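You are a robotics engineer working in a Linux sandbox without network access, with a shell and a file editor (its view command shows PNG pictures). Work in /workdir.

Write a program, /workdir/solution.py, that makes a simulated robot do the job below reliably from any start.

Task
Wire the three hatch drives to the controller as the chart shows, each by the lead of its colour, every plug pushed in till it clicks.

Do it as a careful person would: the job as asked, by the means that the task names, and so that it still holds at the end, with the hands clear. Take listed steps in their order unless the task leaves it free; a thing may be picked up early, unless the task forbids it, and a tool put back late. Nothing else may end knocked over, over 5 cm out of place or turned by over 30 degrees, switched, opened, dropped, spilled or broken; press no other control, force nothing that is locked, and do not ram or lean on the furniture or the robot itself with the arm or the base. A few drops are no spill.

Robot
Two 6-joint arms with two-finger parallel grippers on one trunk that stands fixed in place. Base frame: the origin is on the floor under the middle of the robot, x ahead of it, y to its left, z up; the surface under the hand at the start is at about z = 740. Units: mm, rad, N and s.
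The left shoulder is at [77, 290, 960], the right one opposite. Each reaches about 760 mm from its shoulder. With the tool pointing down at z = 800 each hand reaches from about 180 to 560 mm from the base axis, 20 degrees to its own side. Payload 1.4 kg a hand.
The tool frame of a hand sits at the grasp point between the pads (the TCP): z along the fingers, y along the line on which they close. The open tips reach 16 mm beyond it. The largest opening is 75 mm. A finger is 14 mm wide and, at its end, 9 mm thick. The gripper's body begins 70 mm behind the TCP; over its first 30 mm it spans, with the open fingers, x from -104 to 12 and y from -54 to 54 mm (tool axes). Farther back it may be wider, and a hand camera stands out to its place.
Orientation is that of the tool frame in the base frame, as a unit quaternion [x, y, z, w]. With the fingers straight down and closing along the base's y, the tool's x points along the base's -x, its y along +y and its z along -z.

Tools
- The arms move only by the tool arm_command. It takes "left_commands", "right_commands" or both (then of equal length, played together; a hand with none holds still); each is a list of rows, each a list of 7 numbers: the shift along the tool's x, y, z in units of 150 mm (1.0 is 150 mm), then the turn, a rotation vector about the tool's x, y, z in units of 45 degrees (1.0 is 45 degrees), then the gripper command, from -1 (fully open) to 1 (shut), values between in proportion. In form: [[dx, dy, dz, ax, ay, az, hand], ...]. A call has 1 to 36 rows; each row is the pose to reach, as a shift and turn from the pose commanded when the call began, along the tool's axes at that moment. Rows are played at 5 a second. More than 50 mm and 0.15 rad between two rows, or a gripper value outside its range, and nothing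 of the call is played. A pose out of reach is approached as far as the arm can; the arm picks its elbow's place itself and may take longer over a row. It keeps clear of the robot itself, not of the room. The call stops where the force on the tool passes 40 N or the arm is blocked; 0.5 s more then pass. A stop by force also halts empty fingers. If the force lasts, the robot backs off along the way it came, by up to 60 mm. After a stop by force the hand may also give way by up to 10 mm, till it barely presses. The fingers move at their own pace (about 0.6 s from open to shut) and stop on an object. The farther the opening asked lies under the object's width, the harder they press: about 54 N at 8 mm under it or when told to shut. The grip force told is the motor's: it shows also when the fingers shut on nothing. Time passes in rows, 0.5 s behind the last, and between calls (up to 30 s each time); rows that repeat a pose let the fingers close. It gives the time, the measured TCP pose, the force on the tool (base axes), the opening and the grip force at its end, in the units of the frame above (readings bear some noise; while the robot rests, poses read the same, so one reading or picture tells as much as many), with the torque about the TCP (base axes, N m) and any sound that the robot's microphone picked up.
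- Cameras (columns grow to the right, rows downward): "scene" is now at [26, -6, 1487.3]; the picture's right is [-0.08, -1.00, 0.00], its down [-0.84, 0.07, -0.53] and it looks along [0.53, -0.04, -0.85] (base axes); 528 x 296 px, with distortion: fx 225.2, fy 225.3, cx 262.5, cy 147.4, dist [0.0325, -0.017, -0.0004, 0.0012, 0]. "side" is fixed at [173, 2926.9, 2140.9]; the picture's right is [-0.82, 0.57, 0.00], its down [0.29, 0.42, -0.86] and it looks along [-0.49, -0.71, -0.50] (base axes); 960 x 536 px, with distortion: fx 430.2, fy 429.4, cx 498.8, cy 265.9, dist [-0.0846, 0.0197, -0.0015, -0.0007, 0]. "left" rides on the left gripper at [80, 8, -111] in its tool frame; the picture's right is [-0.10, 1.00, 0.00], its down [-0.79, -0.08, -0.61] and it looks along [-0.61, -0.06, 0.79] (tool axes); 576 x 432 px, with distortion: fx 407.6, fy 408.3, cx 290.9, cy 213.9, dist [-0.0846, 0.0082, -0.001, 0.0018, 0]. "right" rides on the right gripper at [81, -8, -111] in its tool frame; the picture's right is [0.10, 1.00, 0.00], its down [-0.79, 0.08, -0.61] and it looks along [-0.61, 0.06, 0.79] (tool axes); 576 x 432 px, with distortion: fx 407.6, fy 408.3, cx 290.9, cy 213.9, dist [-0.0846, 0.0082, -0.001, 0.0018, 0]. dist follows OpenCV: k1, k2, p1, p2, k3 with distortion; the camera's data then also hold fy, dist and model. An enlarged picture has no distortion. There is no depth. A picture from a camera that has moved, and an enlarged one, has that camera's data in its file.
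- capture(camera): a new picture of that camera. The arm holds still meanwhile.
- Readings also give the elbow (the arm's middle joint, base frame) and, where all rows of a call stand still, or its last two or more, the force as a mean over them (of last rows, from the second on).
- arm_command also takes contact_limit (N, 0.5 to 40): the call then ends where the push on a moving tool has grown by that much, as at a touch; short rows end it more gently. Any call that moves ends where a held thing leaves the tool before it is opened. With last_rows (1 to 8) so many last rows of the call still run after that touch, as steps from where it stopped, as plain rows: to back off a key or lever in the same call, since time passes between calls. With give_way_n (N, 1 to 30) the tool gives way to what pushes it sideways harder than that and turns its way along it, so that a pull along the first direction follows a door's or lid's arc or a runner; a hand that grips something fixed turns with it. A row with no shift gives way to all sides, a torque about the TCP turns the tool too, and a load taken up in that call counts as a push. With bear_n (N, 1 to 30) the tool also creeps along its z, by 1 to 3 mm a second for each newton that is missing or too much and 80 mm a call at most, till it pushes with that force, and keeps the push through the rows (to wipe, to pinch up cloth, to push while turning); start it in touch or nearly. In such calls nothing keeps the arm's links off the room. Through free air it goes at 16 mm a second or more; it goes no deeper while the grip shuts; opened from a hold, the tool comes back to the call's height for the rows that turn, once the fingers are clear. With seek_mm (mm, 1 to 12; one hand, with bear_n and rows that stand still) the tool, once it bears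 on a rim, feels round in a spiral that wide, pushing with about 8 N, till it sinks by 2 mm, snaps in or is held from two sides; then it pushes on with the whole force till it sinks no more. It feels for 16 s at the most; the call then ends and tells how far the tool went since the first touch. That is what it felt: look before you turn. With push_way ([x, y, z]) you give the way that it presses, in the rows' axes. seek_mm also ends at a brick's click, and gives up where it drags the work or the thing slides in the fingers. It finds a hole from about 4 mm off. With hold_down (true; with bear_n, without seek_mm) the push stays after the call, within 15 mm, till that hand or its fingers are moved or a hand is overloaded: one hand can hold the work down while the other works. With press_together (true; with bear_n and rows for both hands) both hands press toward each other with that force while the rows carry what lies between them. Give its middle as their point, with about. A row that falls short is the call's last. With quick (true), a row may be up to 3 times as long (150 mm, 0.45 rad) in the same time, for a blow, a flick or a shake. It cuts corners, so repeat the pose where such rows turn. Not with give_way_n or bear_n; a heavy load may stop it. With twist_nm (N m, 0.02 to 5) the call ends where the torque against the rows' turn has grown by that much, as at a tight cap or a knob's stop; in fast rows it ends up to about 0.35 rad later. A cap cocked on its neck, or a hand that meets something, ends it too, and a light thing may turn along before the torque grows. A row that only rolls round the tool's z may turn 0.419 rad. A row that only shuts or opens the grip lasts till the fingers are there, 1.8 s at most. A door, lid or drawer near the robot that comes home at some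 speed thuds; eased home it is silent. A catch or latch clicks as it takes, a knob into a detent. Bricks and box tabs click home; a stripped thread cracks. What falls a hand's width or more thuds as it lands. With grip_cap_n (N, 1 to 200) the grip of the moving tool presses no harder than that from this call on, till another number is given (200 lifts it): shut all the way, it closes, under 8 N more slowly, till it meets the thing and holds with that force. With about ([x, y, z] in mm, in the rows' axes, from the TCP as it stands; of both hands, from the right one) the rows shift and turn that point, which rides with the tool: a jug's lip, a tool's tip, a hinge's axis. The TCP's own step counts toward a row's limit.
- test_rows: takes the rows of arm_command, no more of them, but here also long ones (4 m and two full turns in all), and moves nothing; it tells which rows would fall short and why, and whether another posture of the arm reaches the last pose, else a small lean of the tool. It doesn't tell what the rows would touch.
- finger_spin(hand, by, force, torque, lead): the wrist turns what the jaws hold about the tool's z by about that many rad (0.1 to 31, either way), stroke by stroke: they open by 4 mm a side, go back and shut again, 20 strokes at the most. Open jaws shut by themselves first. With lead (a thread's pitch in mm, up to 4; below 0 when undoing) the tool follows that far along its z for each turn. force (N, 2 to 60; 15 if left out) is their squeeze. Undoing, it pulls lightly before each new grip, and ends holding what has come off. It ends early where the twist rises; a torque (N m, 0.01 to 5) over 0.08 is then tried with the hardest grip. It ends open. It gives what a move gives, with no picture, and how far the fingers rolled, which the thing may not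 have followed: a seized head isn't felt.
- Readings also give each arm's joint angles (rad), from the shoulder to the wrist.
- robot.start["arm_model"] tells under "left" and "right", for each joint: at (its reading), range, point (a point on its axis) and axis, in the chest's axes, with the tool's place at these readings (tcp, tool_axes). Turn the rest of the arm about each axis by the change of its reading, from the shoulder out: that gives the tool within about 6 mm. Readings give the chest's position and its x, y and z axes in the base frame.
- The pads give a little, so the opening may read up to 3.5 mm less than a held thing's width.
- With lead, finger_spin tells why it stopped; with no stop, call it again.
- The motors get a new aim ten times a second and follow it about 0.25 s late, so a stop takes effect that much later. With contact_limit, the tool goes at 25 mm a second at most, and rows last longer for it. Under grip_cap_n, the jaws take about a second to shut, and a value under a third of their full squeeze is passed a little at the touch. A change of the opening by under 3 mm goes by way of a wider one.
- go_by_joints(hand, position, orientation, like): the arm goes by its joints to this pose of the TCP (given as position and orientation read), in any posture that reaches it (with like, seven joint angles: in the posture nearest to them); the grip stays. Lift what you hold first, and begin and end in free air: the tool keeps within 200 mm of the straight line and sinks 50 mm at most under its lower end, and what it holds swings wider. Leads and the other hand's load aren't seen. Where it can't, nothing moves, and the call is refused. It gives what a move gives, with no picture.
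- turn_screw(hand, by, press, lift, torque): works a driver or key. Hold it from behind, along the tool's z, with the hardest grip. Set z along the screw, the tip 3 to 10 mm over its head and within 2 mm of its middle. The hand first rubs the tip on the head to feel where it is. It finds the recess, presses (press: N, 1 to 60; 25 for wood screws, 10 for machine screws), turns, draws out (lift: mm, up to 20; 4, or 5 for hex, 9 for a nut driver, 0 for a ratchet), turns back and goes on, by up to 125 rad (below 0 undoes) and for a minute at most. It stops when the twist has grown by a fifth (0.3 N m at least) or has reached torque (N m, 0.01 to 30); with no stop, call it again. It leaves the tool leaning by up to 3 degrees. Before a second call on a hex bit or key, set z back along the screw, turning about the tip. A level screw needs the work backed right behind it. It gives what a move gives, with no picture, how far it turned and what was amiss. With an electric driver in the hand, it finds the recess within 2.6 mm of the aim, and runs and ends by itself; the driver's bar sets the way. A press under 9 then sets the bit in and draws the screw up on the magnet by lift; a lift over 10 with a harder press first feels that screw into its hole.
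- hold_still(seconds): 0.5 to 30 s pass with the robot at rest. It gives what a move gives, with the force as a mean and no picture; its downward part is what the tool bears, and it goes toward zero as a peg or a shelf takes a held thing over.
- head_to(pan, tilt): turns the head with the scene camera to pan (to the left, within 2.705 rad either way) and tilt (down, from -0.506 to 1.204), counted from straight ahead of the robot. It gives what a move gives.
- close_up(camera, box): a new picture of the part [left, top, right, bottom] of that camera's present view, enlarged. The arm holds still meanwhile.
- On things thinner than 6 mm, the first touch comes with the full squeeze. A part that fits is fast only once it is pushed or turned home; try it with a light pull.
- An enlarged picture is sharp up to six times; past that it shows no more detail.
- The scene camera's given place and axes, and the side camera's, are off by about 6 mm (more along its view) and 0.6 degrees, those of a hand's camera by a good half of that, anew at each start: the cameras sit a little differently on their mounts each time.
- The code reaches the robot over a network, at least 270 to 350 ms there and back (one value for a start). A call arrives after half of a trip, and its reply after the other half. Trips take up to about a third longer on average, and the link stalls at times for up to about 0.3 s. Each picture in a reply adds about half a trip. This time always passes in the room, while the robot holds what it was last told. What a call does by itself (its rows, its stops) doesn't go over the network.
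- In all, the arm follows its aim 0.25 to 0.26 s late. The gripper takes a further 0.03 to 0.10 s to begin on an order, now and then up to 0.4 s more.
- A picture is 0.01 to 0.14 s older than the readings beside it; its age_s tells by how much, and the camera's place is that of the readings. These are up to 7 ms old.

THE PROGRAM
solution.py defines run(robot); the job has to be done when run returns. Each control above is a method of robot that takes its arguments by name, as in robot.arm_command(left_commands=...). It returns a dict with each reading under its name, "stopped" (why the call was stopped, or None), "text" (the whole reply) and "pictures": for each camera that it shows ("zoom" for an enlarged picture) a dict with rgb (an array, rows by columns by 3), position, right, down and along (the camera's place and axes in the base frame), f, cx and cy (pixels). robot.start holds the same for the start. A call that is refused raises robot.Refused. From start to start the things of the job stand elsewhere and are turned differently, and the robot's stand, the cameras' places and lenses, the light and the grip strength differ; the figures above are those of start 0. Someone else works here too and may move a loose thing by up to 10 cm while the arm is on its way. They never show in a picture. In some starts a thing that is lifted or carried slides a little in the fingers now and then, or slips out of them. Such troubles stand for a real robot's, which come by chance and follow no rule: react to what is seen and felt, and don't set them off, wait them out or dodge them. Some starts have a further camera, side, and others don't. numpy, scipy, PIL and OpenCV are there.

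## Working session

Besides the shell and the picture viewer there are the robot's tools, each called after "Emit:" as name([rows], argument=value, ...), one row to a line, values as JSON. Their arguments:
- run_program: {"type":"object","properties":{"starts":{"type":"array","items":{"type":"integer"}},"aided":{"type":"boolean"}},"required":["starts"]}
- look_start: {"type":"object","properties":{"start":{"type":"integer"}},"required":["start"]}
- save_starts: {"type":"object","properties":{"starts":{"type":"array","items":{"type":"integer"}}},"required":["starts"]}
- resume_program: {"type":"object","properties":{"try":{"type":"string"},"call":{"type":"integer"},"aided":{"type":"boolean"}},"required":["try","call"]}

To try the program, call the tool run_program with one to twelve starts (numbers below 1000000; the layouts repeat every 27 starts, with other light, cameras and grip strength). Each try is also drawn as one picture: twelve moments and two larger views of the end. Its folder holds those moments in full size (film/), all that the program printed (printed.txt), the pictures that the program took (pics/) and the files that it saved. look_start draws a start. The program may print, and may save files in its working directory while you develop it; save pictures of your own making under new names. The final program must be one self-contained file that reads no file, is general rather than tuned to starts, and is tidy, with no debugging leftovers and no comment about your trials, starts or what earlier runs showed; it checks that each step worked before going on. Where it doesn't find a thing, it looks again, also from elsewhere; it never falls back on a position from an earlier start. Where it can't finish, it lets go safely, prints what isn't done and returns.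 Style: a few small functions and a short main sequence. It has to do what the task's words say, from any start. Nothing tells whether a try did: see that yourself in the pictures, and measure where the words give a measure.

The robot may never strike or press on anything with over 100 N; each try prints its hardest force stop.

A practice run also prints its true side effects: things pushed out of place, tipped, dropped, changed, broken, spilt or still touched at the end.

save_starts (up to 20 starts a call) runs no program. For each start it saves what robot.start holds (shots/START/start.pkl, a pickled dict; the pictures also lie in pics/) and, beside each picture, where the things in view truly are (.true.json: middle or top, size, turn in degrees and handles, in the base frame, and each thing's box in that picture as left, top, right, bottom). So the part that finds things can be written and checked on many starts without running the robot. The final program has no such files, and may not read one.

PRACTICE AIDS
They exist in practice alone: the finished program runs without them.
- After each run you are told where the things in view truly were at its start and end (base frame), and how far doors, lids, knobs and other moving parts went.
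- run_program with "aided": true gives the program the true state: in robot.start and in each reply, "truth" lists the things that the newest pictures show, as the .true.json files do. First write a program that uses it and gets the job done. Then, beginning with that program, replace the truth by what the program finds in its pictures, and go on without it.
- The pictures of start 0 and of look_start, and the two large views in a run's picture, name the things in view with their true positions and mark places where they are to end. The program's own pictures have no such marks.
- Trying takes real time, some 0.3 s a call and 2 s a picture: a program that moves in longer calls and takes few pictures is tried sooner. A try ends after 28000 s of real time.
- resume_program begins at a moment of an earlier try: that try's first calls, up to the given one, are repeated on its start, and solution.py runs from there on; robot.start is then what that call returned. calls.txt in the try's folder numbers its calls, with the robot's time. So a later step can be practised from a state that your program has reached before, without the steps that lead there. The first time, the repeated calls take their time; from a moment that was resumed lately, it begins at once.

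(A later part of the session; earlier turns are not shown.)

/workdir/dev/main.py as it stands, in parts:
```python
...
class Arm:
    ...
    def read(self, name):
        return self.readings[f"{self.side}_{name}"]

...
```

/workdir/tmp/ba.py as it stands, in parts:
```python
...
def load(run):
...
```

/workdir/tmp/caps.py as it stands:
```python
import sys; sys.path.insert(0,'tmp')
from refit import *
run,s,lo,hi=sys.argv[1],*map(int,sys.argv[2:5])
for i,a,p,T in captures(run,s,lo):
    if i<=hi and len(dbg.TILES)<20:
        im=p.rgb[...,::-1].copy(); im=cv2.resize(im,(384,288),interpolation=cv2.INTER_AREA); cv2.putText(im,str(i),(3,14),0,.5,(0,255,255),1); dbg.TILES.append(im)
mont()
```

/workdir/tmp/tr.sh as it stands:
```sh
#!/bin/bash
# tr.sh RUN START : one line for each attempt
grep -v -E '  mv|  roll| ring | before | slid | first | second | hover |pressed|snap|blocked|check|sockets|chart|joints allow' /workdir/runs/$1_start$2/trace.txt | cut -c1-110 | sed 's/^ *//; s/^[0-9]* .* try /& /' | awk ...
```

```bash
cd /workdir; cp dev/main.py dev/main_034.py; bash tmp/tr.sh 034 38 260; grep -E 'check|heard|stopped' runs/034_start38/trace.txt | cut -c1-170
```

```text
38 yellow drive 2 | found [263 129] 87 T[272 138 747] 90 | 
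40 red drive 1 | found [360 340] 92 T[371 340 747] 90 | 
42 blue drive 3 | found [401 213] 88 T[410 217 747] 90 | plug_in t 130 | width 13 |  [-15 0 -4] |  [-15 0 -5 ] | 
66 red c B | found [ 384 -264] -95 T[ 386 -264 747] 90 | take_lead t 185 | take (4, -2, 15, 0, 0, 0) [7 0] [ 384 -262 762] | width 13 | put down [ 352 -250] -55 | 
82 red c B | found [ 339 -276] -85 T[ 343 -276 748] 90 | 
84 yellow c C | found [ 221 -471] -94 T[ 226 -467 747] 90 | 
86 blue c A | found [ 337 -398] -86 T[ 339 -397 747] 90 | plug_in t 234 | width 13 |  [-16 -0 -5] |  [-17 -0 -4] | 
108 yellow c C | found [ 221 -471 747 ] -94 T[ 226 -467 747] 90 | 
110 red c B | found [ 298 -277] -112 T[ 301 -277 748] 87 | plug_in t 293 | take (4, -2, 0, 0, 0, 0) [62 30] [ 298 -278 761] | width 13 | put down [ 352 -282] -55 | 
128 red c B | found [ 347 -287] -56 covered T[ 349 -286 748] 86 | plug_in t 337 | take (80, -9, 15, 0, 0, 0) [29 2] [ 314 -217 755] | width 2 | put down [ 352 -292] -55 | 
144 red c B | found [ 347 -283] -30 covered T[ 348 -283 749] 86 | plug_in t 379 | take (80, -9, 0, 0, 0, 0) [33 1] [ 288 -240 754] | width 2 | put down [ 362 -288] -55 | 
160 red c B | found [ 362 -280] -13 T[ 364 -280 748] 89 | plug_in t 415 | take (4, -2, 30, -30, 0, 0) [17 5] [ 356 -277 762 ] | width 13 | put down [ 332 -245] -55 | 
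176 red c B | found [ 322 -247] -32 T[ 323 -246 749] 90 | plug_in t 456 | take (60, -9, 15, 0, 0, 0) [38 1] [ 276 -211 755] | width 2 | put down [ 352 -270] -55 | 
192 red c B | found [ 341 -271] -29 T[ 343 -270 750] 87 | plug_in t 494 | take (60, -9, 15, 0, 0, 0) [38 5] [ 294 -237 755] | width 2 | put down [ 332 -236] -55 | 
208 red c B | found [ 323 -232] -25 T[ 324 -231 751] 78 | plug_in t 532 | take (50, -9, 0, 0, 0, 0) [22 6 ] [ 285 -210 754] | ! stopped in row 1 (right hand): the force on the tool passed its limit at 40 N (the readings are from | width 2 | put down [ 352 -270
226 yellow c C | found [ 221 -471 747 ] -93 T[ 226 -467 747] 90 | plug_in t 574 | take (4, -2, 15, 0, 0, -15) [129 223] [ 225 -469 761] | width 13 | put down [ 352 -456] -55 | 
243 yellow c C | found [ 352 -456] -52 T[ 354 -455 747] 90 | plug_in t 617 | width 13 |  [-15 -0 -3] |  [-15 -0 -3] | 
266 red drive 1 | found [372 294] 72 T[382 296 747] 90 | 
268 yellow drive 2 | found [261 113 747 ] 90 T[270 123 747] 90 | plug_in t 675 | take (4, -2, 0, -10, 0, 0) [88 31] [262 115 761 ] | width 13 | put down [349 115] 55 | 
285 yellow drive 2 | found [348 115] 55 T[354 122 747] 90 | plug_in t 717 | width 13 |  [-12 -0 -2] |  [-11 0 -3 ] | 
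308 red drive 1 | found [372 295] 73 T[382 295 747] 90 | plug_in t 771 | width 13 |  [-14 -0 -3] |  [-13 -0 -2] | 
344 red c B | found [ 337 -250] -31 T[ 339 -249 748] 90 | plug_in t 867 | take (4, -2, 15, 0, 0, 0) [13 0 ] [ 335 -249 762] | width 13 | put down [ 332 -230] -55 | 
368 red c B | found [ 330 -222] -39 T[ 332 -223 749] 90 | plug_in t 905 | take (4, -2, 0, 10, 0, 0) [6 1 ] [ 332 -223 761] | width 13 | put down [ 322 -210] -55 | 
384 red c B | found [ 318 -207] -38 T[ 320 -208 749] 90 | plug_in t 942 | take (4, -2, 15, 40, 0, 0) [9 7] [ 317 -204 762] | width 13 | ! right hand out of reach, approached as far as the arm can: row 4 (row 4: the arm would meet the robot | put down [ 342 -27
400 red c B | found [ 344 -273] -56 T[ 342 -274 759] 104 | plug_in t 981 | take (60, -9, 15, 0, 0, 0) [22 7] [ 324 -219 755] | width 1 | put down [ 362 -278] -55 | 
417 red c B | found [ 371 -262] -37 T[ 374 -261 747] 90 | plug_in t 1024 | take (50, -9, 15, 0, 0, 0) [19 16] [ 339 -227 755] | width 2 | put down [ 332 -230] -55 | 
433 red c B | found [ 334 -225] -11 T[ 336 -225 748] 87 | plug_in t 1064 | take (4, -2, 30, 10, 0, 0) [ 5 10] [ 328 -224 762 ] | width 13 | ! right hand out of reach, approached as far as the arm can: row 2 (row 2: the arm would meet the robot | ! right hand o
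451 red c B | found [ 346 -242] -63 T[ 348 -241 747] 90 | plug_in t 1111 | width 13 |  [-13 0 -2] |  [-13 -0 -2] | cpu 161 time 1193 | 

 60    ! heard: snap
 60  pressed [-6.2  6.2  1.6] ['heard: snap'] [-18.1, 3.9, -0.6]
 62  pressed [-4.3  7.8  2.7] ['heard: snap'] [-20.7, 1.0, 1.2]
105    ! heard: snap | stopped in row 8 (right hand): the arm was blocked; the commanded pose is now the measured one
105  pressed [-11.1   0.2  -0.2] ['heard: snap'] [0.1, 0.2, -2.2]
106    ! stopped in row 8 (right hand): the arm was blocked; the commanded pose is now the measured one
106  pressed [-11.1  -0.   -0.1] ['heard: snap'] [0.4, -0.6, -3.3]
218    ! stopped in row 1 (right hand): the force on the tool passed its limit at 40 N (the readings are from after the stop); the commanded pose is now the measured one
262    ! heard: snap | stopped in row 8 (right hand): the arm was blocked; the commanded pose is now the measured one
262  pressed [-13.    0.6   0.1] ['heard: snap'] [1.9, 0.6, -3.0]
263    ! stopped in row 8 (right hand): the arm was blocked; the commanded pose is now the measured one
263  pressed [-13.1   0.5   0.3] ['heard: snap'] [1.4, -0.3, -4.6]
304    ! heard: snap
304  pressed [-9.8  5.3  3.1] ['heard: snap'] [-19.7, 2.3, 0.1]
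306    ! stopped in row 8 (left hand): the arm was blocked; the commanded pose is now the measured one
306  pressed [-15.1   0.9   0.2] ['heard: snap'] [-0.5, -0.8, -3.0]
328    ! heard: snap | stopped in row 8 (left hand): the arm was blocked; the commanded pose is now the measured one
328  pressed [-14.5   0.5   0.2] ['heard: snap'] [1.0, -1.7, -4.5]
329    ! stopped in row 8 (left hand): the arm was blocked; the commanded pose is now the measured one
329  pressed [-14.4   0.7   0.7] ['heard: snap'] [2.0, -2.1, -6.5]
334 check controller C [-17.2   1.1   0.5] 0.91 T[ 434 -330  782] 90
336 check controller A [-16.2   1.5   0.1] 0.92 T[ 434 -200  782] 90
339 check drive 3 [-16.1  -2.9  -0.7] 0.91 T[433  -9 782] 89
341 check drive 2 [-15.3  -0.1  -0.3] 0.84 T[433 135 783] 88
343 check drive 1 [-17.3   0.5   1.3] 0.91 T[433 280 782] 91
471    ! heard: snap | stopped in row 8 (right hand): the arm was blocked; the commanded pose is now the measured one
471  pressed [-14.8   0.7   0.4] ['heard: snap'] [1.7, 1.5, -3.1]
472    ! stopped in row 8 (right hand): the arm was blocked; the commanded pose is now the measured one
472  pressed [-14.9   0.7   0.6] ['heard: snap'] [2.1, 0.6, -4.6]
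476 check controller C [-18.1  -0.2   1.3] 0.91 T[ 434 -329  782] 90
478 check controller B [-16.6   2.7   0.3] 0.91 T[ 434 -264  782] 90
480 check controller A [-18.5   1.    0.3] 0.91 T[ 431 -201  782] 90
483 check drive 3 [-16.5  -2.8  -0.9] 0.91 T[433  -9 782] 90
485 check drive 2 [-16.   -1.3  -0.6] 0.91 T[433 134 782] 90
487 check drive 1 [-15.7  -1.3  -0.4] 0.91 T[433 279 782] 90
```

```bash
cd /workdir; bash tmp/tr.sh 034 78 300; bash tmp/tr.sh 034 31 300
```

```text
38 yellow drive 2 | found [345 376 746] 79 T[336 372 747] 90 | 
40 red drive 1 | found [418 274 746] 76 T[412 271 747] 90 | 
42 blue drive 3 | found [368 296 747 ] 88 T[359 291 747] 90 | plug_in t 126 | width 13 |  [-13 0 -2] |  [-14 0 -1] | 
71 red c B | found [ 272 -324] -102 T[ 278 -322 747] 90 | 
73 yellow c C | found [ 225 -226 746] -99 T[ 232 -227 747] 90 | found [ 225 -228] -100 T[ 232 -227 747] 90 | 
81 blue c A | found [ 323 -377] -107 T[ 328 -372 747] 90 | found [ 323 -376] -107 T[ 328 -372 747] 90 | plug_in t 212 | width 13 |  [-13 0 -5 ] |  [-14 -0 -4] | 
106 yellow c C | found [ 225 -229 747 ] -100 T[ 232 -227 747] 90 | 
108 red c B | found [ 272 -325] -102 T[ 278 -322 747] 90 | plug_in t 271 | width 13 |  [ 1 -0 -10] | TROUBLE the plug needs a new grip | put down [ 349 -310] -55 | 
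124 red c B | found [ 360 -324] -55 T[ 365 -321 747] 90 | plug_in t 317 | width 13 |  [-10 0 -3] |  [-10 0 -3] | 
146 yellow c C | found [ 225 -228 747 ] -100 T[ 232 -227 747] 90 | plug_in t 366 | take (50, -9, -15, 10, 0, 0) [76 53] [ 233 -189 751] | ! stopped in row 5 (right hand): the force on the tool passed its limit at 46 N (the readings are from | TROUBLE the fingers did not get down to the table | 
157 yellow c C | found [ 224 -229 747 ] -100 T[ 231 -227 747] 90 | plug_in t 401 | take (4, -2, 15, 10, 0, -8) [75 88] [ 227 -227 761] | width 13 | put down [ 349 -266] -55 | 
174 yellow c C | found [ 346 -264] -53 T[ 352 -263 747] 90 | plug_in t 446 | width 13 |  [-15 0 -5] |  [-11 0 -6] | 
198 red drive 1 | found [414 255 746] 71 T[406 252 747] 90 | take_lead t 503 | take (50, -9, 15, 0, 0, 0) [8e+00 3e+38] [399 209 754] | width 1 | put down [365 318] 55 | 
215 red drive 1 | found [374 317] 57 T[364 313 750] 87 | 
217 yellow drive 2 | found [327 241] 80 T[319 237 747] 90 | found [329 241] 79 T[319 237 747] 90 | plug_in t 551 | take (70, -9, 15, 0, 0, 0) [48 4] [317 174 755] | width 2 | put down [372 226] 55 | 
236 yellow drive 2 | found [371 225 747 ] 55 T[362 220 748] 90 | plug_in t 594 | width 13 |  [-15 0 -1] |  [-14 0 -1] | 
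258 red drive 1 | found [366 320 746] 70 T[357 315 747] 90 | plug_in t 643 | width 13 |  [-14 0 -4] |  [-14 0 -4] | cpu 91 time 731 | 


38 yellow drive 2 | found [409 181] 87 T[412 185 747] 90 | 
40 red drive 1 | found [333 206] 80 T[336 209 747] 90 | 
42 blue drive 3 | found [376 315] 87 T[380 316 747] 90 | plug_in t 130 | width 13 |  [-16 0 -3] |  [-16 0 -4] | 
67 red c B | found [ 219 -393 747 ] -100 T[ 225 -388 747] 90 | 
69 yellow c C | found [ 288 -410] -100 T[ 292 -406 747] 90 | 
71 blue c A | found [ 354 -276] -131 T[ 359 -276 747] 90 | plug_in t 197 | take (4, -2, -15, 10, 0, 0) [47 43 ] [ 352 -282 759 ] | width 13 | put down [ 351 -261] -70 | 
88 blue c A | found [ 353 -261] -59 T[ 357 -261 748] 89 | plug_in t 243 | width 13 |  [-14 -0 -3] |  [-15 -0 -3] | 
111 yellow c C | found [ 288 -410] -100 T[ 292 -406 747] 90 | 
113 red c B | found [ 220 -392 747 ] -99 T[ 225 -388 747] 90 | plug_in t 301 | take (70, -9, 15, 10, 0, 0) [108 51] [ 230 -324 755 ] | width 2 | put down [ 350 -377] -55 | 
132 red c B | found [ 342 -383] -58 T[ 346 -380 749] 86 | plug_in t 352 | width 13 |  [-13 -0 -5] |  [-16 -0 -4] | 
154 yellow c C | found [ 288 -413] -97 T[ 292 -409 747] 90 | plug_in t 403 | width 13 |  [-13 -0 -2] |  [-12 -0 -2] | 
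177 red drive 1 | found [331 195] 79 T[334 199 747] 90 | take_lead t 461 | take (4, -2, 15, 0, 0, 0) [37 55] [331 193 762] | width 14 | put down [350 313] 55 | 
194 red drive 1 | found [347 312] 63 T[351 315 747] 90 | 
196 yellow drive 2 | found [408 167] 85 T[412 171 747] 90 | plug_in t 506 | take (4, -2, 0, 0, 0, 0) [ 5 144] [408 169 761] | TROUBLE the fingers did not get down to the table | 
205 yellow drive 2 | found [408 167] 85 T[412 171 747] 90 | found [408 168] 85 T[412 171 747] 90 | plug_in t 534 | take (50, -9, 0, 0, 0, 0) [ 4 88] [405 124 754] | TROUBLE the fingers did not get down to the table | 
216 yellow drive 2 | found [408 167] 85 T[412 171 747] 90 | plug_in t 563 | take (4, -2, 0, 0, 0, 0) [ 5 131] [408 169 761] | width 0 | TROUBLE the fingers missed the lead | 
229 yellow drive 2 | found [408 167] 86 T[411 171 747] 90 | found [407 168] 85 T[411 171 747] 90 | plug_in t 604 | take (80, -9, 0, 0, 0, 0) [ 2 58 ] [402 94 754] | TROUBLE the fingers did not get down to the table | 
241 yellow drive 2 | found [409 168] 86 T[411 171 747] 90 | plug_in t 639 | take (50, -9, 0, 0, 0, 0) [ 4 98] [406 125 754] | width 1 | put down [352 167] 55 | 
259 yellow drive 2 | found [351 170] 53 T[354 174 748] 89 | plug_in t 685 | width 13 |  [-11 0 -4] |  [-11 -0 -4] | 
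281 red drive 1 | found [344 306] 73 T[348 307 747] 90 | plug_in t 737 | width 13 |  [-14 0 -4] |  [-11 0 -5] | cpu 124 time 829 | 
```

```bash
cd /workdir; awk '$1>=146 && $1<=157' runs/034_start78/trace.txt | cut -c1-200; echo; awk '$1>=196 && $1<=252' runs/034_start31/trace.txt | cut -c1-160; echo;  awk '$1>=208 && $1<=222' runs/034_start38/trace.txt | cut -c1-160; python3 tmp/caps.py 034 38 60 460
```

```text
146 yellow controller C seek
148  found [ 225.1 -228.5  747. ] -100.3  T[ 232 -227  747] 90
148 yellow controller C try plug_in t 366.7
148  take (50, -9, -15, 10, 0, 0) [76.  53.9] [ 233.3 -189.2  751.9]
151   centre 4.0 2.3
152    mv 0 [ 5.2 -0.5 -0.5] [-0.1 -1.4 -0.5]
153    mv 1 [ 3.3  1.6 -0.5] [ 0.1 -0.7 -0.2]
154    mv 2 [ 1.3  0.6 -0.7] [-0.1 -0.3 -0.1]
155    ! stopped in row 5 (right hand): the force on the tool passed its limit at 46 N (the readings are from after the stop); the commanded pose is now the measured one
155  down [ 1.7  0.1 16.9]
155 TROUBLE the fingers did not get down to the table
157 yellow controller C seek

196  found [347.7 312.3 747.2] 63.9  T[351 315 747] 90
196 yellow drive 2 seek
198  found [408.2 167.1 747.3] 85.9  T[412 171 747] 90
198 yellow drive 2 try plug_in t 506.4
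198  take (4, -2.0, 0, 0, 0, 0) [  5.6 144.7] [408.3 169.1 761.3]
201   centre -2.0 8.4
202    mv 0 [-0.7 -0.1  7.6] [ 0.2 -0.2  0.2]
203  down [ 0.3 -0.2 22.8]
203 TROUBLE the fingers did not get down to the table
205 yellow drive 2 seek
207  found [408.8 167.9 747.3] 85.3  T[412 171 747] 90
209  found [408.  168.2 747.2] 85.6  T[412 171 747] 90
209 yellow drive 2 try plug_in t 534.6
209  take (50, -9, 0, 0, 0, 0) [ 4.2 88.2] [405.3 124.3 754.2]
212   centre -2.0 2.7
213    mv 0 [1.  0.3 0.7] [ 0.3 -0.1  0.1]
214  down [ 1.3  0.3 16.1]
214 TROUBLE the fingers did not get down to the table
216 yellow drive 2 seek
218  found [408.6 167.1 747.4] 85.8  T[412 171 747] 90
218 yellow drive 2 try plug_in t 563.2
218  take (4, -2.0, 0, 0, 0, 0) [  5.2 131.9] [408.7 169.1 761.4]
221   centre -2.0 8.4
222    mv 0 [-2.3  0.9 -0. ] [0.1 0.3 0.1]
223    mv 1 [-2.4  1.7  1.2] [0.5 0.6 0.2]
224    mv 2 [-2.7  1.6 -3.8] [ 0.3  0.6 -0.1]
225    mv 3 [-2.2  1.2 -0.2] [0.3 0.5 0.1]
226  down [-2.3  1.2 10.9]
227  width 0.0
227 TROUBLE the fingers missed the lead
229 yellow drive 2 seek
231  found [408.2 167.8 747.4] 86.0  T[411 171 747] 90
233  found [407.9 168.5 747.2] 85.8  T[411 171 747] 90
233 yellow drive 2 try plug_in t 604.4
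233  take (80, -9, 0, 0, 0, 0) [ 2.4 58. ] [402.2  94.8 754.2]
236   centre -2.0 2.7
237    mv 0 [ 1.6 -1.6  3.7] [-0.4 -0.7 -0.1]
238    mv 1 [ 1.1 -1.4  1.3] [-0.2 -0.2 -0.1]
239  down [ 1.9 -1.6 17. ]
239 TROUBLE the fingers did not get down to the table
241 yellow drive 2 seek
243  found [409.  168.9 747.4] 86.1  T[411 171 747] 90
243 yellow drive 2 try plug_in t 639.6
243  take (50, -9, 0, 0, 0, 0) [ 4.4 98.6] [406.7 125.  754.4]
246   centre 0.5 2.6
247    mv 0 [ 4.4 -1.8  0.5] [-0.3 -0.9 -0.2]
248    mv 1 [ 4.7 -1.3  0.7] [-0.2 -0.8  0.2]
249    mv 2 [ 0.4  0.1 -0.2] [ 0.  -0.2 -0.1]
250  down [0.2 0.4 2.4]
251  width 1.6

208 red controller B seek
210  found [ 323.5 -232.2  747.6] -25.9  T[ 324 -231  751] 78
210 red controller B try plug_in t 532.6
210  take (50, -9, 0, 0, 0, 0) [22.5  6. ] [ 285.3 -210.4  754.6]
213   centre -1.0 2.0
214    mv 0 [-2.1 -1.  -0.5] [-0.3  0.5  0.3]
215    mv 1 [2.3 0.5 0.5] [-0.  -0.6 -0.2]
216    mv 2 [-0.1 -0.3 -0.7] [0.  0.1 0.3]
217  down [-0.3  0.6  5.7]
218    ! stopped in row 1 (right hand): the force on the tool passed its limit at 40 N (the readings are from after the stop); the commanded pose is now the mea
218  width 2.9
221  put down [ 352.7 -270.5  747.5] -55.0
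```

View /workdir/tmp/m.png

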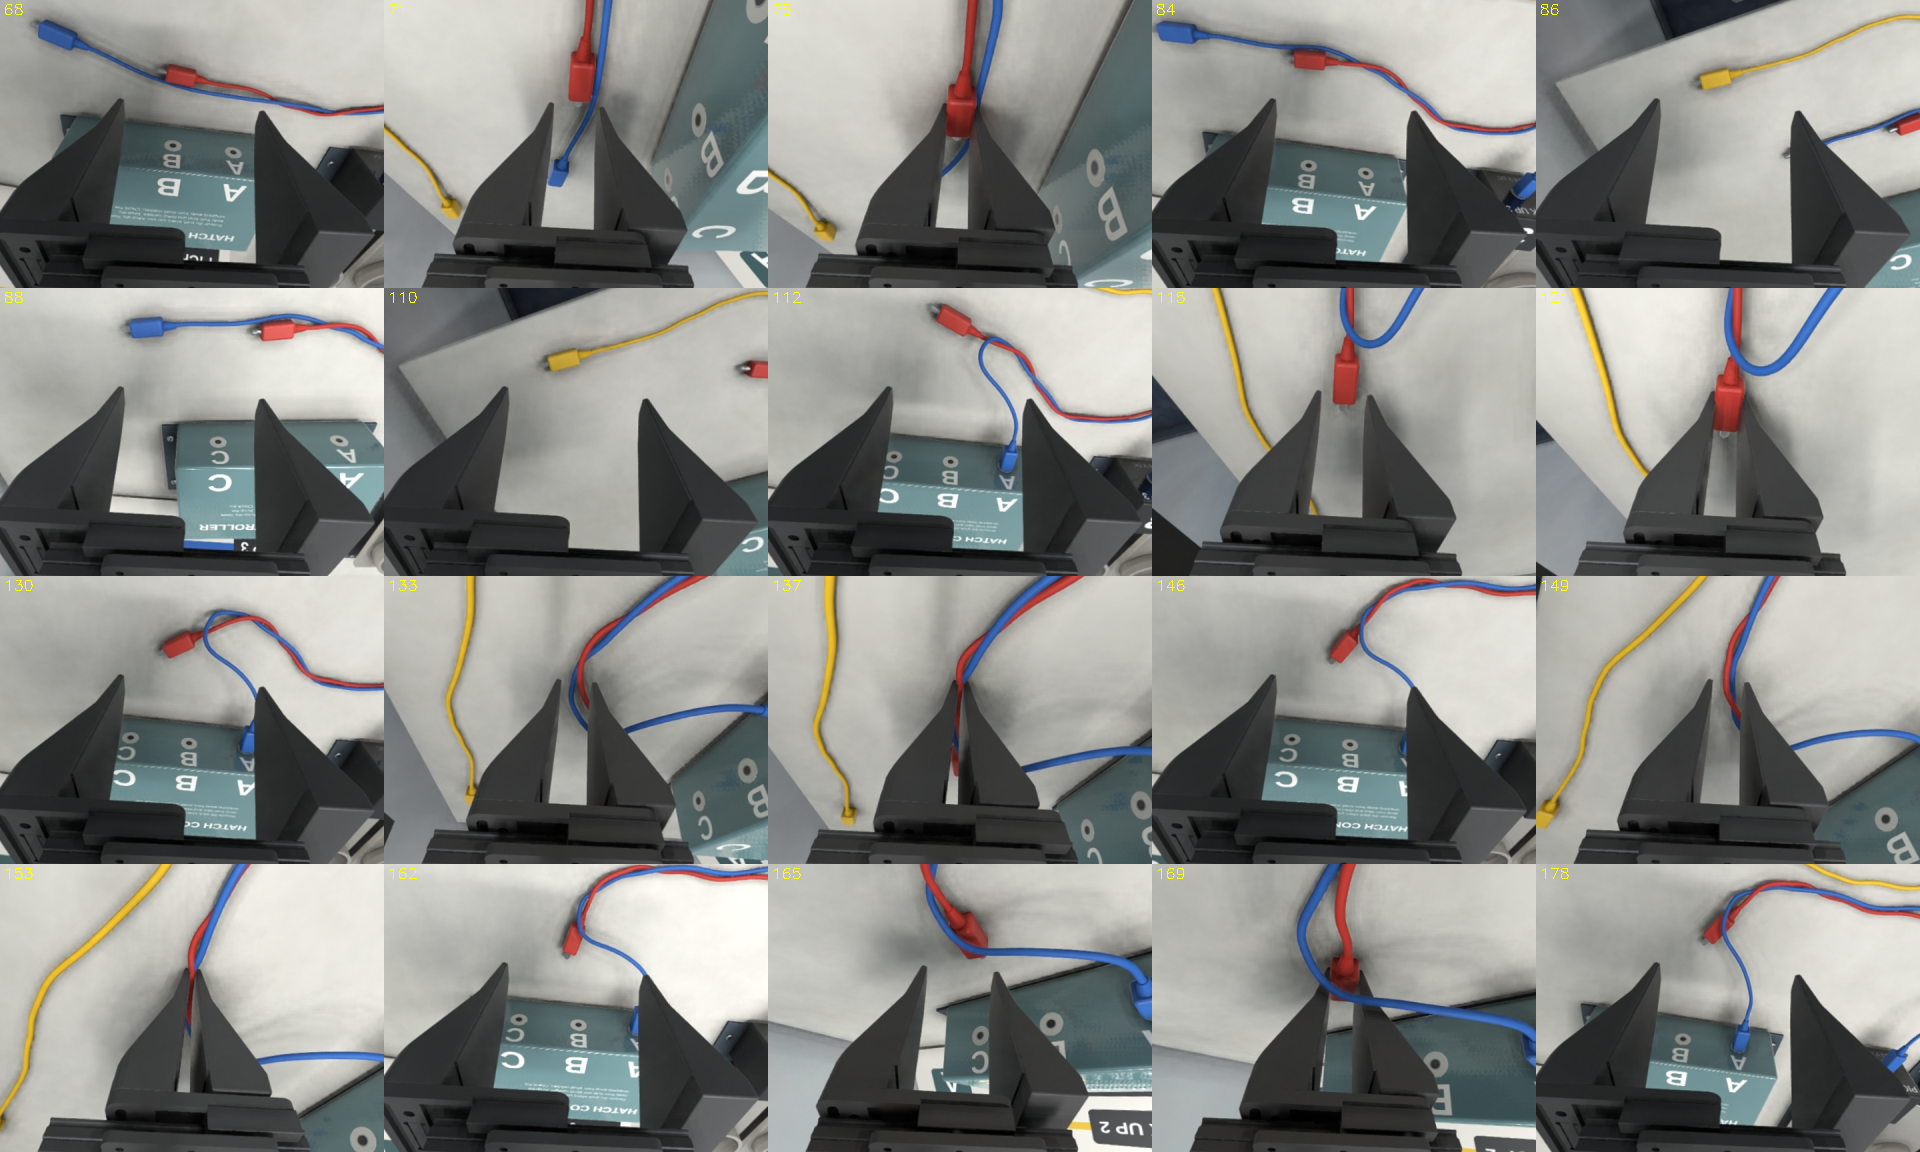

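```bash
cd /workdir; cat > tmp/lg.py <<'E'
import pickle,sys,numpy as np
np.set_printoptions(precision=2,suppress=True,linewidth=200)
log=pickle.load(open(f'runs/{sys.argv[1]}_start{sys.argv[2]}/log.pkl','rb'))
for i in range(int(sys.argv[3]),int(sys.argv[4])+1):
    n,k,r=log[i]
    if n=='arm_command':
        h=list(k)[0].split('_')[0]; print(i,len(k[h+'_commands']),r[h+'_position'],r[h+'_force'],r[h+'_ft_torque'],r[h+'_grip_width'],np.array(r[h+'_joint angles']),r[h+'_elbow'],r['stopped'])
E
python3 tmp/lg.py 034 31 200 204; python3 tmp/lg.py 034 31 211 215;  python3 tmp/lg.py 034 31 220 227; python3 tmp/lg.py 034 31 245 251; python3 tmp/lg.py 034 78 150 156; python3 tmp/caps.py 034 31 196 252; grep -c covered runs/034*/trace.txt
```

```text
200 6 [411.1, 171.2, 790.1] [0.2, -0.4, 1.9] [-0.01, 0.04, 0.02] 24.5 [0.27 0.55 0.   1.92 0.65 1.64 1.77] [213.5, 261.0, 1185.0] None
202 5 [414.1, 170.4, 783.7] [-2.8, -0.6, 5.6] [0.22, -0.19, 0.07] 24.7 [0.27 0.57 0.   1.91 0.63 1.64 1.77] [216.1, 256.5, 1180.2] None
203 6 [415.0, 170.3, 781.8] [-8.9, 1.1, 19.0] [0.53, -1.0, 0.39] 23.9 [0.26 0.57 0.   1.91 0.62 1.63 1.77] [218.0, 255.8, 1179.4] None
204 1 [413.4, 170.4, 781.9] [-8.7, 2.2, 21.7] [0.57, -1.08, 0.34] 27.1 [0.26 0.57 0.   1.91 0.63 1.63 1.77] [218.0, 255.8, 1179.4] None
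211 6 [408.4, 125.7, 782.6] [0.4, -0.7, 1.5] [0.03, 0.0, 0.04] 17.3 [0.39 0.59 0.   1.87 0.65 1.64 1.89] [217.5, 236.5, 1181.2] None
213 5 [412.6, 124.9, 770.3] [-0.1, -1.0, 2.6] [0.18, -0.09, 0.03] 17.3 [0.38 0.64 0.   1.86 0.62 1.64 1.88] [223.6, 233.6, 1175.0] None
214 5 [412.9, 124.9, 768.7] [-4.3, -0.5, 12.6] [0.8, -0.56, 0.26] 17.0 [0.38 0.64 0.   1.86 0.61 1.64 1.88] [226.6, 235.0, 1175.0] None
215 1 [407.2, 126.5, 768.4] [-5.1, -1.2, 14.5] [1.08, -0.85, 0.41] 27.5 [0.39 0.64 0.   1.86 0.63 1.64 1.89] [223.7, 232.4, 1172.3] None
220 6 [410.3, 171.8, 789.4] [-0.2, -0.7, 2.1] [0.03, -0.02, -0.01] 25.0 [0.26 0.55 0.   1.92 0.65 1.63 1.77] [210.4, 260.3, 1184.7] None
222 5 [412.8, 171.6, 776.1] [0.1, -1.3, 0.7] [0.06, 0.07, 0.02] 25.0 [0.26 0.59 0.   1.92 0.62 1.63 1.77] [220.9, 258.2, 1178.7] None
223 5 [412.7, 172.4, 777.3] [-1.2, -1.1, 1.6] [0.05, 0.01, 0.05] 25.2 [0.26 0.59 0.   1.91 0.63 1.64 1.77] [220.9, 258.2, 1178.7] None
224 5 [412.3, 172.3, 772.3] [-1.5, -0.9, 1.8] [0.07, -0.05, 0.04] 25.2 [0.26 0.6  0.   1.91 0.61 1.64 1.76] [221.5, 255.8, 1178.7] None
225 5 [412.8, 171.9, 775.9] [-1.6, 0.6, 2.3] [0.08, -0.1, 0.05] 25.2 [0.26 0.59 0.   1.91 0.62 1.64 1.76] [221.8, 256.8, 1180.7] None
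226 5 [412.7, 171.9, 770.1] [-4.5, 1.1, 9.2] [0.14, -0.42, 0.14] 24.6 [0.26 0.61 0.   1.91 0.61 1.64 1.76] [222.2, 253.8, 1179.0] None
227 1 [418.1, 170.0, 769.2] [-0.6, 0.9, 6.2] [0.05, 0.11, 0.02] 0.0 [0.26 0.61 0.   1.92 0.58 1.63 1.76] [222.2, 253.8, 1179.0] None
245 6 [413.3, 124.0, 783.3] [-0.9, -0.9, 1.0] [-0.01, 0.01, 0.03] 16.6 [0.38 0.6  0.   1.86 0.64 1.63 1.89] [218.1, 234.7, 1178.0] None
247 5 [414.9, 123.7, 770.3] [-2.0, 0.0, 2.0] [0.26, -0.14, 0.05] 16.3 [0.38 0.64 0.   1.87 0.6  1.64 1.89] [223.8, 233.6, 1170.2] None
248 5 [415.2, 124.2, 770.5] [0.1, -0.9, 1.9] [0.15, 0.0, -0.01] 16.6 [0.38 0.63 0.   1.87 0.6  1.64 1.89] [223.8, 233.6, 1170.2] None
249 5 [410.9, 125.7, 769.5] [0.3, -0.2, 1.2] [0.02, 0.0, 0.06] 16.6 [0.38 0.63 0.   1.87 0.61 1.63 1.89] [222.3, 235.1, 1171.1] None
250 5 [410.6, 126.0, 755.2] [-0.1, -0.4, 4.4] [0.01, 0.1, 0.01] 16.7 [0.38 0.67 0.   1.89 0.56 1.63 1.89] [229.1, 233.4, 1166.5] None
251 1 [410.8, 125.4, 757.6] [-1.6, -0.6, 6.6] [0.34, 0.05, 0.06] 1.6 [0.38 0.67 0.   1.88 0.57 1.63 1.89] [227.7, 231.9, 1166.4] None
150 8 [243.7, -185.5, 780.8] [-0.1, -1.7, 1.8] [-0.01, 0.05, 0.0] 21.2 [0.13 0.12 0.   2.77 0.17 1.28 1.75] [109.4, -293.2, 1220.2] None
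152 5 [247.0, -186.9, 770.9] [0.7, -4.6, 7.6] [-0.25, 0.17, 0.14] 21.2 [0.13 0.18 0.   2.77 0.1  1.28 1.74] [125.3, -291.0, 1219.1] None
153 5 [245.0, -184.8, 770.8] [-1.1, -2.5, 10.4] [-0.43, 0.23, 0.04] 21.2 [0.13 0.19 0.   2.77 0.11 1.28 1.75] [127.0, -291.7, 1217.7] None
154 6 [243.0, -185.8, 770.5] [0.3, -3.0, 8.5] [-0.28, 0.15, 0.08] 21.2 [0.13 0.18 0.   2.77 0.12 1.28 1.74] [126.6, -290.4, 1222.4] None
155 5 [243.5, -186.4, 771.2] [0.4, -3.8, 6.4] [-0.24, 0.16, 0.11] 21.2 [0.11 0.2  0.   2.76 0.13 1.25 1.73] [135.4, -294.6, 1221.7] stopped in row 5 (right hand): the force on the tool passed its limit at 46 N (the readings are from after the stop); the commanded pose is now the measured one
156 1 [245.5, -186.4, 771.9] [-0.3, 1.1, 0.1] [0.02, 0.0, -0.02] 28.2 [0.1  0.2  0.   2.76 0.12 1.25 1.72] [131.3, -291.1, 1216.6] None
runs/034_start31/trace.txt:0
runs/034_start36/trace.txt:0
runs/034_start38/trace.txt:2
runs/034_start41/trace.txt:0
runs/034_start42/trace.txt:0
runs/034_start43/trace.txt:0
runs/034_start50/trace.txt:0
runs/034_start54/trace.txt:0
runs/034_start63/trace.txt:1
runs/034_start70/trace.txt:0
runs/034_start78/trace.txt:0
runs/034_start90/trace.txt:0
```

View /workdir/tmp/m.png

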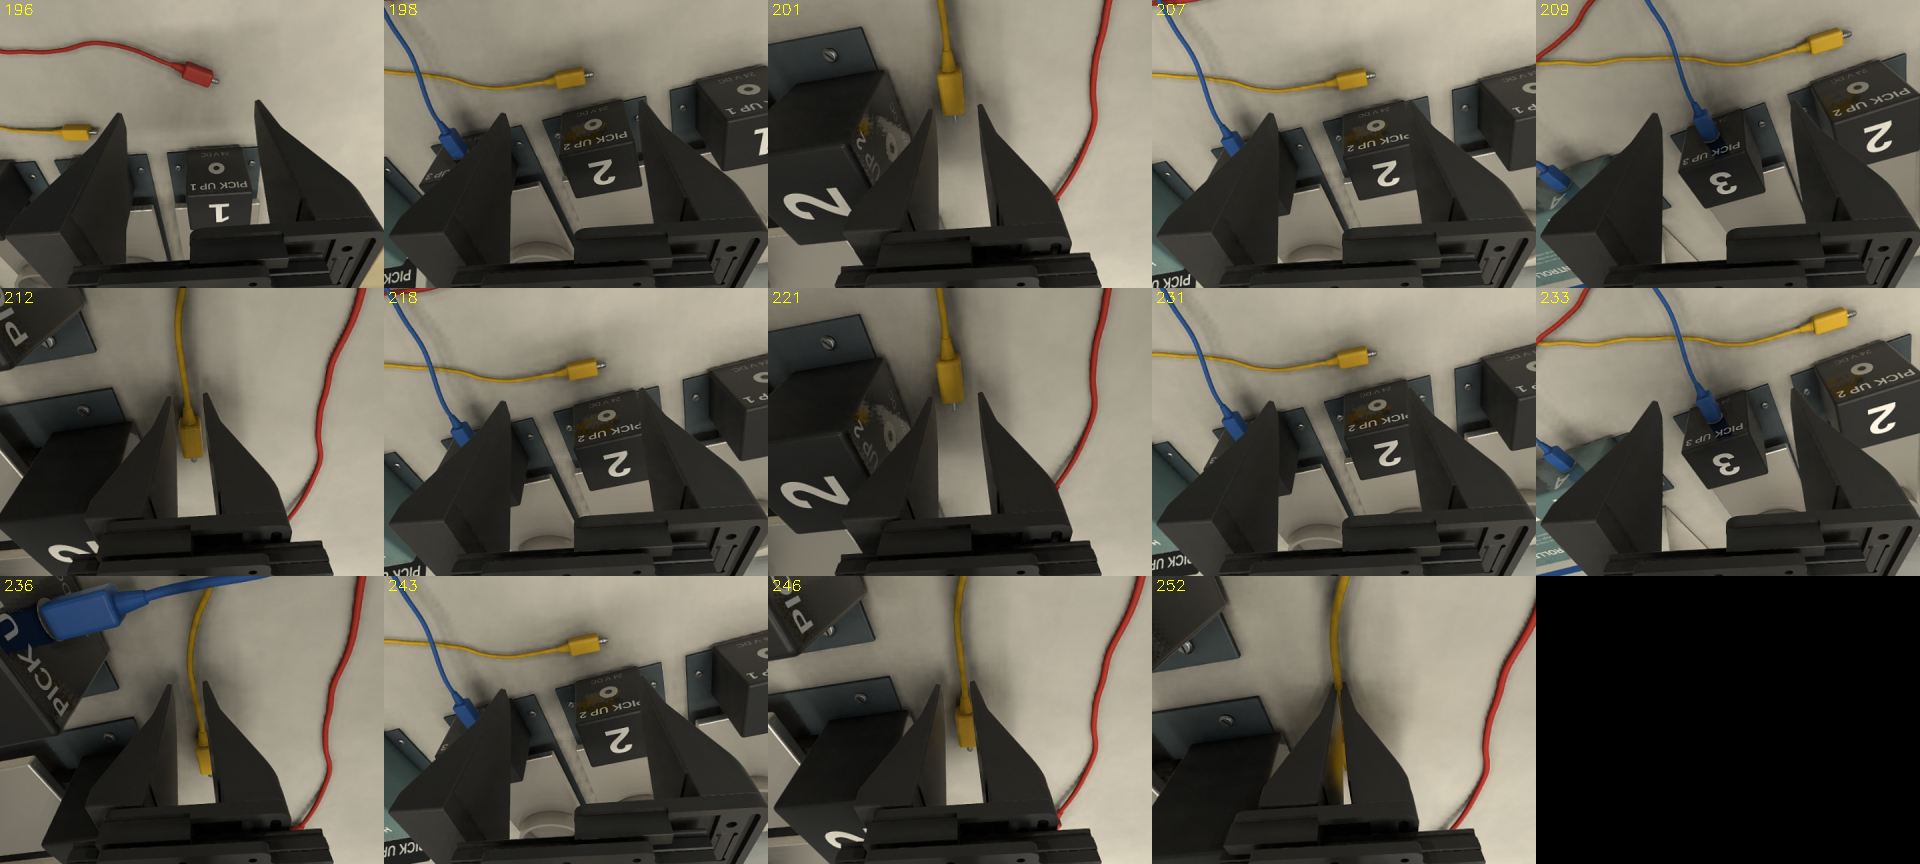

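```bash
cd /workdir; python3 - <<'E'
import glob,re
for f in sorted(glob.glob('runs/029*/trace.txt')+glob.glob('runs/03[024]*/trace.txt')):
    L=open(f).read().splitlines()
    for i,l in enumerate(L):
        m=re.match(r'\s*(\d+)  take (\(.*\)) \[\s*([-\d.e+]+)\s+([-\d.e+]+)\s*\] (.*)',l)
        if m and float(m[3])<12:
            out=[]
            for q in L[i+1:i+12]:
                if ' try ' in q or 'seek' in q or 'put down' in q: break
                if ' down ' in q or 'TROUBLE' in q or 'centre' in q: out.append(re.sub(r'\s+',' ',q.split(None,1)[1])[:28])
            if any('down' in o for o in out): print(f[5:8],f.split('start')[1].split('/')[0],m[1],m[2].replace(' ',''),m[3],re.sub(r'\s+',' ',m[5]),'|',' | '.join(out))
E
```

```text
029 28 55 (4,-2,15,10,-8,0) 6.4 [520.1 132.6 761.8] | centre -2.0 7.8 | down [ 1.7 -0.6 20.3] | TROUBLE the fingers did not 
029 28 246 (50,-9,15,-20,-15,180) 2.5 [538.7 22.4 754.6] | centre 2.0 1.6 | down [ 0.4 -0.3 6.6]
029 33 39 (4,-2,15,0,0,0) 11.2 [ 384.2 -279.3 762.3] | centre 1.5 7.7 | down [-1.2 -1. -0.4]
029 35 39 (4,-2,15,0,0,0) 6.7 [ 499.8 -158.9 762.1] | centre 0.5 7.9 | down [-0.6 1.2 0.6]
029 35 55 (4,-2,15,0,0,0) 7.0e+00 [489.8 437.5 762.5] | centre -1.0 7.9 | down [-0.4 -1. -1.1]
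029 38 40 (4,-2,0,10,0,0) 11.3 [401.2 215.6 761.3] | centre 0.0 7.7 | down [-1.5 0.6 0.2]
029 38 56 (50,-9,15,0,0,0) 8.4 [ 385.7 -214.4 755.3] | centre 0.0 2.5 | down [-0.3 -0.1 3.3]
029 38 100 (50,-9,30,0,0,0) 8.6 [ 389.8 -301.4 755.1] | centre -1.0 2.4 | down [-1.2 0.6 3.4]
029 39 40 (4,-2,15,0,0,0) 6.5 [512.7 289.9 762. ] | centre -1.5 7.4 | down [-0.9 -0.6 -0.5]
029 41 40 (4,-2,15,0,0,0) 6.5 [452.8 412.6 762. ] | centre -1.5 7.5 | down [-1.1 -1.3 0.8]
029 41 58 (4,-2,30,0,15,0) 6.4e+00 [ 473.1 -170. 761.4] | centre 2.0 7.7 | down [-0.4 -0.1 1. ]
029 41 289 (4,-2,0,0,0,0) 9.6 [437. 278.8 760.9] | centre -1.0 8.0 | down [ 0.1 -0.1 -0. ]
029 41 345 (4,-2,-15,10,0,0) 9.4 [ 409.6 -250.3 759. ] | centre 0.0 7.6 | down [-1.7 -1.5 0.1]
029 46 208 (4,-2,15,0,0,0) 7.7 [350.5 319.6 762.1] | centre -1.5 7.9 | down [-1. 0.5 0.1]
029 51 46 (4,-2,30,0,-8,0) 7.9 [415.9 268.4 761.6] | centre -0.5 8.1 | down [-1.7 0.4 0.2]
030 38 40 (4,-2.0,0,10,0,0) 11.3 [401.1 215.5 761.3] | centre 0.0 7.8 | down [-2.1 0. -0.6]
030 38 56 (50,-9,15,0,0,0) 7.9 [ 385.9 -214.2 755.3] | centre 0.0 2.5 | down [-0.8 -0.2 3.4]
030 38 102 (60,-9,30,0,0,0) 7.8 [ 389.3 -293. 755.1] | centre -2.5 2.3 | down [-0.3 1.1 3.5]
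030 39 40 (4,-2.0,15,0,0,0) 6.5 [512.6 289.8 762. ] | centre -2.0 7.5 | down [-0.3 -0.9 -0.1]
030 41 40 (4,-2.0,15,0,0,0) 6.4 [452.3 412.5 761.9] | centre -1.5 7.4 | down [-0.4 -0. -0.8]
030 41 56 (4,-2.0,30,0,0,15) 6.8e+00 [ 472.7 -169.5 761.5] | centre 2.0 7.6 | down [-0.4 -0.5 0.3]
030 41 279 (4,-2.0,0,10,0,0) 10.9 [430.9 279.4 760.9] | centre -1.0 7.9 | down [ 0.3 0. -2. ]
030 58 40 (4,-2.0,15,0,0,0) 6.6 [408.7 179.1 762.2] | centre -1.0 8.1 | down [-1.7 0.7 0.1]
030 63 40 (4,-2.0,15,0,0,0) 11.9 [441.3 322.8 762.4] | centre 0.0 7.8 | down [0.7 1.5 1.7]
030 63 56 (4,-2.0,15,0,0,0) 6.8 [ 455. -256. 762.3] | centre 0.0 7.6 | down [-1.4 -0.3 -0.5]
030 63 71 (50,-9,30,0,0,0) 9.7 [ 439.6 -159.6 755. ] | centre -0.5 3.0 | down [-0. 0.1 2.9]
030 63 175 (100,-9,30,0,0,0) 7.5 [369.4 -85. 755.4] | centre -6.5 2.9 | down [0.7 0.5 3.5]
030 63 192 (60,-9,30,0,0,0) 6.2 [ 384.4 -123.4 755.3] | centre -4.0 3.5 | down [3.1 1.9 6.1]
030 63 323 (4,-2.0,15,0,0,0) 7.1 [ 453.8 -119.1 762.6] | centre 12.0 1.5 | down [6.5 1.1 3.8]
030 73 200 (4,-2.0,15,0,0,0) 11.1 [350.8 322.1 762. ] | centre -1.0 7.9 | down [-0.2 0. -1. ]
030 78 44 (4,-2.0,30,0,0,-8) 8.6 [415.9 268.2 761.7] | centre -1.0 8.1 | down [-0.9 0.1 -0.1]
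032 55 39 (4,-2.0,15,0,0,0) 10.2 [ 490.3 -442.7 762. ] | centre 1.5 7.7 | down [-0.1 -0.4 -1.6]
032 55 56 (4,-2.0,30,0,0,-15) 7.9 [518.3 129. 761.2] | centre -2.5 8.3 | down [-0.5 -0.5 0.7]
032 60 39 (4,-2.0,15,0,0,0) 10.5 [ 384.2 -279.5 762.2] | centre 0.5 7.9 | down [-1.2 -0.5 0.1]
032 62 40 (4,-2.0,15,0,0,0) 6.7e+00 [487.6 450.8 762.1] | centre -1.5 7.6 | down [-0.5 -0.5 -0.4]
032 62 57 (4,-2.0,15,0,0,0) 6.6 [ 499.6 -138.5 762.1] | centre 0.5 7.7 | down [-0.4 0.2 -0.2]
032 63 42 (4,-2.0,15,0,0,0) 11.6 [440.7 322.8 762.3] | centre -0.5 7.7 | down [ 2.8 -0.5 1.2]
032 63 59 (4,-2.0,15,0,0,0) 6.8 [ 454.8 -257.9 762.3] | centre 0.5 7.5 | down [-0.9 0.2 1.2]
032 63 75 (50,-9,15,0,0,0) 8. [ 436.4 -163.1 755.2] | centre 0.0 2.9 | down [-0.5 0.1 3. ]
032 63 213 (90,-9,30,0,0,0) 6. [371.5 -84.3 755.1] | centre -3.5 2.7 | down [ 0.8 -2.2 4.2]
032 63 231 (130,-9,15,0,0,0) 7. [351.7 -85.4 755.5] | centre -5.5 3.3 | down [-0.4 -1.2 6.7]
032 63 318 (4,-2.0,-15,10,180,0) 5.3 [ 471.6 -122.8 759.3] | centre -1.0 7.2 | down [1.9 0.7 8.3]
032 63 371 (180,-9,-15,40,0,0) -0.5 [421.2 46.5 752.2] | centre 1.0 2.5 | down [ 2. 0.8 10.6]
032 63 392 (100,-9,30,0,0,0) 8. [ 374.9 -120.5 755.3] | centre 12.0 3.3 | down [2.5 0.7 3.3]
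032 63 502 (4,-2.0,30,-40,0,0) 3. [ 419.8 -108.8 762.4] | centre -7.5 6.2 | down [-0.1 0.4 0.5]
032 66 40 (4,-2.0,0,0,0,0) 7.1 [511.8 294. 761.1] | centre -2.0 7.9 | down [0.4 0.4 0.4]
032 70 40 (4,-2.0,15,0,0,0) 11.2 [441.5 314.6 762.2] | centre -0.5 7.7 | down [-1.3 0.5 -0.5]
032 70 468 (4,-2.0,0,0,0,0) 5.6 [ 460.7 -211.4 761.6] | centre -4.5 6.2 | down [-0.1 1. -1.2]
032 78 40 (4,-2.0,30,0,0,-8) 7.6 [415.7 268.7 761.6] | centre -1.0 7.9 | down [-1.4 0.1 0.5]
032 79 39 (4,-2.0,30,0,0,15) 5.5 [ 515. -320.8 761.5] | centre -4.0 7.9 | down [-0.6 1.4 0.4]
032 90 40 (4,-2.0,15,0,0,0) 11.9 [439.9 323.1 762.3] | centre -1.0 7.7 | down [ 0.9 -0.3 -0.2]
032 90 57 (4,-2.0,15,0,0,0) 6.8 [ 454.2 -255.7 762.3] | centre 0.5 7.9 | down [-1. 1.2 -1. ]
032 90 196 (90,-9,30,0,0,0) 11.2 [ 361.8 -105.8 755. ] | centre -0.5 3.6 | down [-1.1 -0.7 4. ]
034 31 198 (4,-2.0,0,0,0,0) 5.6 [408.3 169.1 761.3] | centre -2.0 8.4 | down [ 0.3 -0.2 22.8] | TROUBLE the fingers did not 
034 31 209 (50,-9,0,0,0,0) 4.2 [405.3 124.3 754.2] | centre -2.0 2.7 | down [ 1.3 0.3 16.1] | TROUBLE the fingers did not 
034 31 218 (4,-2.0,0,0,0,0) 5.2 [408.7 169.1 761.4] | centre -2.0 8.4 | down [-2.3 1.2 10.9] | TROUBLE the fingers missed t
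034 31 233 (80,-9,0,0,0,0) 2.4 [402.2 94.8 754.2] | centre -2.0 2.7 | down [ 1.9 -1.6 17. ] | TROUBLE the fingers did not 
034 31 243 (50,-9,0,0,0,0) 4.4 [406.7 125. 754.4] | centre 0.5 2.6 | down [0.2 0.4 2.4]
034 36 74 (100,-9,30,0,0,0) 8.4 [ 446.2 -113.7 755.2] | centre 0.5 3.2 | down [-0.4 -0.4 3. ]
034 38 68 (4,-2.0,15,0,0,0) 7. [ 384.9 -262.1 762.5] | centre -0.5 7.9 | down [-0.5 -0.3 0.5]
034 38 370 (4,-2.0,0,10,0,0) 6.4 [ 332.1 -223.1 761.1] | centre 0.0 7.9 | down [3.4 0.8 1.3]
034 38 386 (4,-2.0,15,40,0,0) 9.5 [ 317.1 -204.9 762.3] | centre 2.0 8.1 | down [ 0.9 -1.3 -1.1]
034 38 435 (4,-2.0,30,10,0,0) 5.4 [ 328.1 -224.7 762. ] | centre 1.0 8.7 | down [-1.6 -1.1 -0.3]
034 42 162 (4,-2.0,15,10,0,-8) 7.3 [468.9 279.4 761.9] | centre -1.5 8.0 | down [-0.1 0.5 14.2] | TROUBLE the fingers missed t
034 42 177 (4,-2.0,30,0,0,-8) 8.2 [456.2 274.4 761.9] | centre -1.0 8.2 | down [ 0.2 0.5 -1. ]
034 50 87 (100,-9,-15,20,0,0) 8.2 [395.7 184.5 752.2] | centre -2.5 2.0 | down [-0.1 0.8 5.7]
034 54 107 (4,-2.0,15,-10,0,8) 8. [ 514.6 -191.8 761.9] | centre 1.5 8.3 | down [-1.2 -0.9 0.4]
034 63 69 (110,-9,30,0,0,0) 10.2 [ 441.1 -104.1 755.3] | centre 1.0 3.6 | down [0.5 1.6 6.4] | TROUBLE the fingers missed t
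034 63 237 (4,-2.0,30,0,0,-8) 8.4 [445.9 292.6 762. ] | centre -1.0 7.9 | down [0.7 0.8 0.3]
034 78 200 (50,-9,15,0,0,0) 8.8e+00 [399.7 209.2 754.9] | centre 0.0 2.4 | down [ 1.3 -0.6 3.7]
034 90 91 (60,-9,15,0,0,0) 8.6 [ 428.2 -149.4 755.5] | centre 0.5 2.4 | down [-1.5 -0.1 3. ]
```

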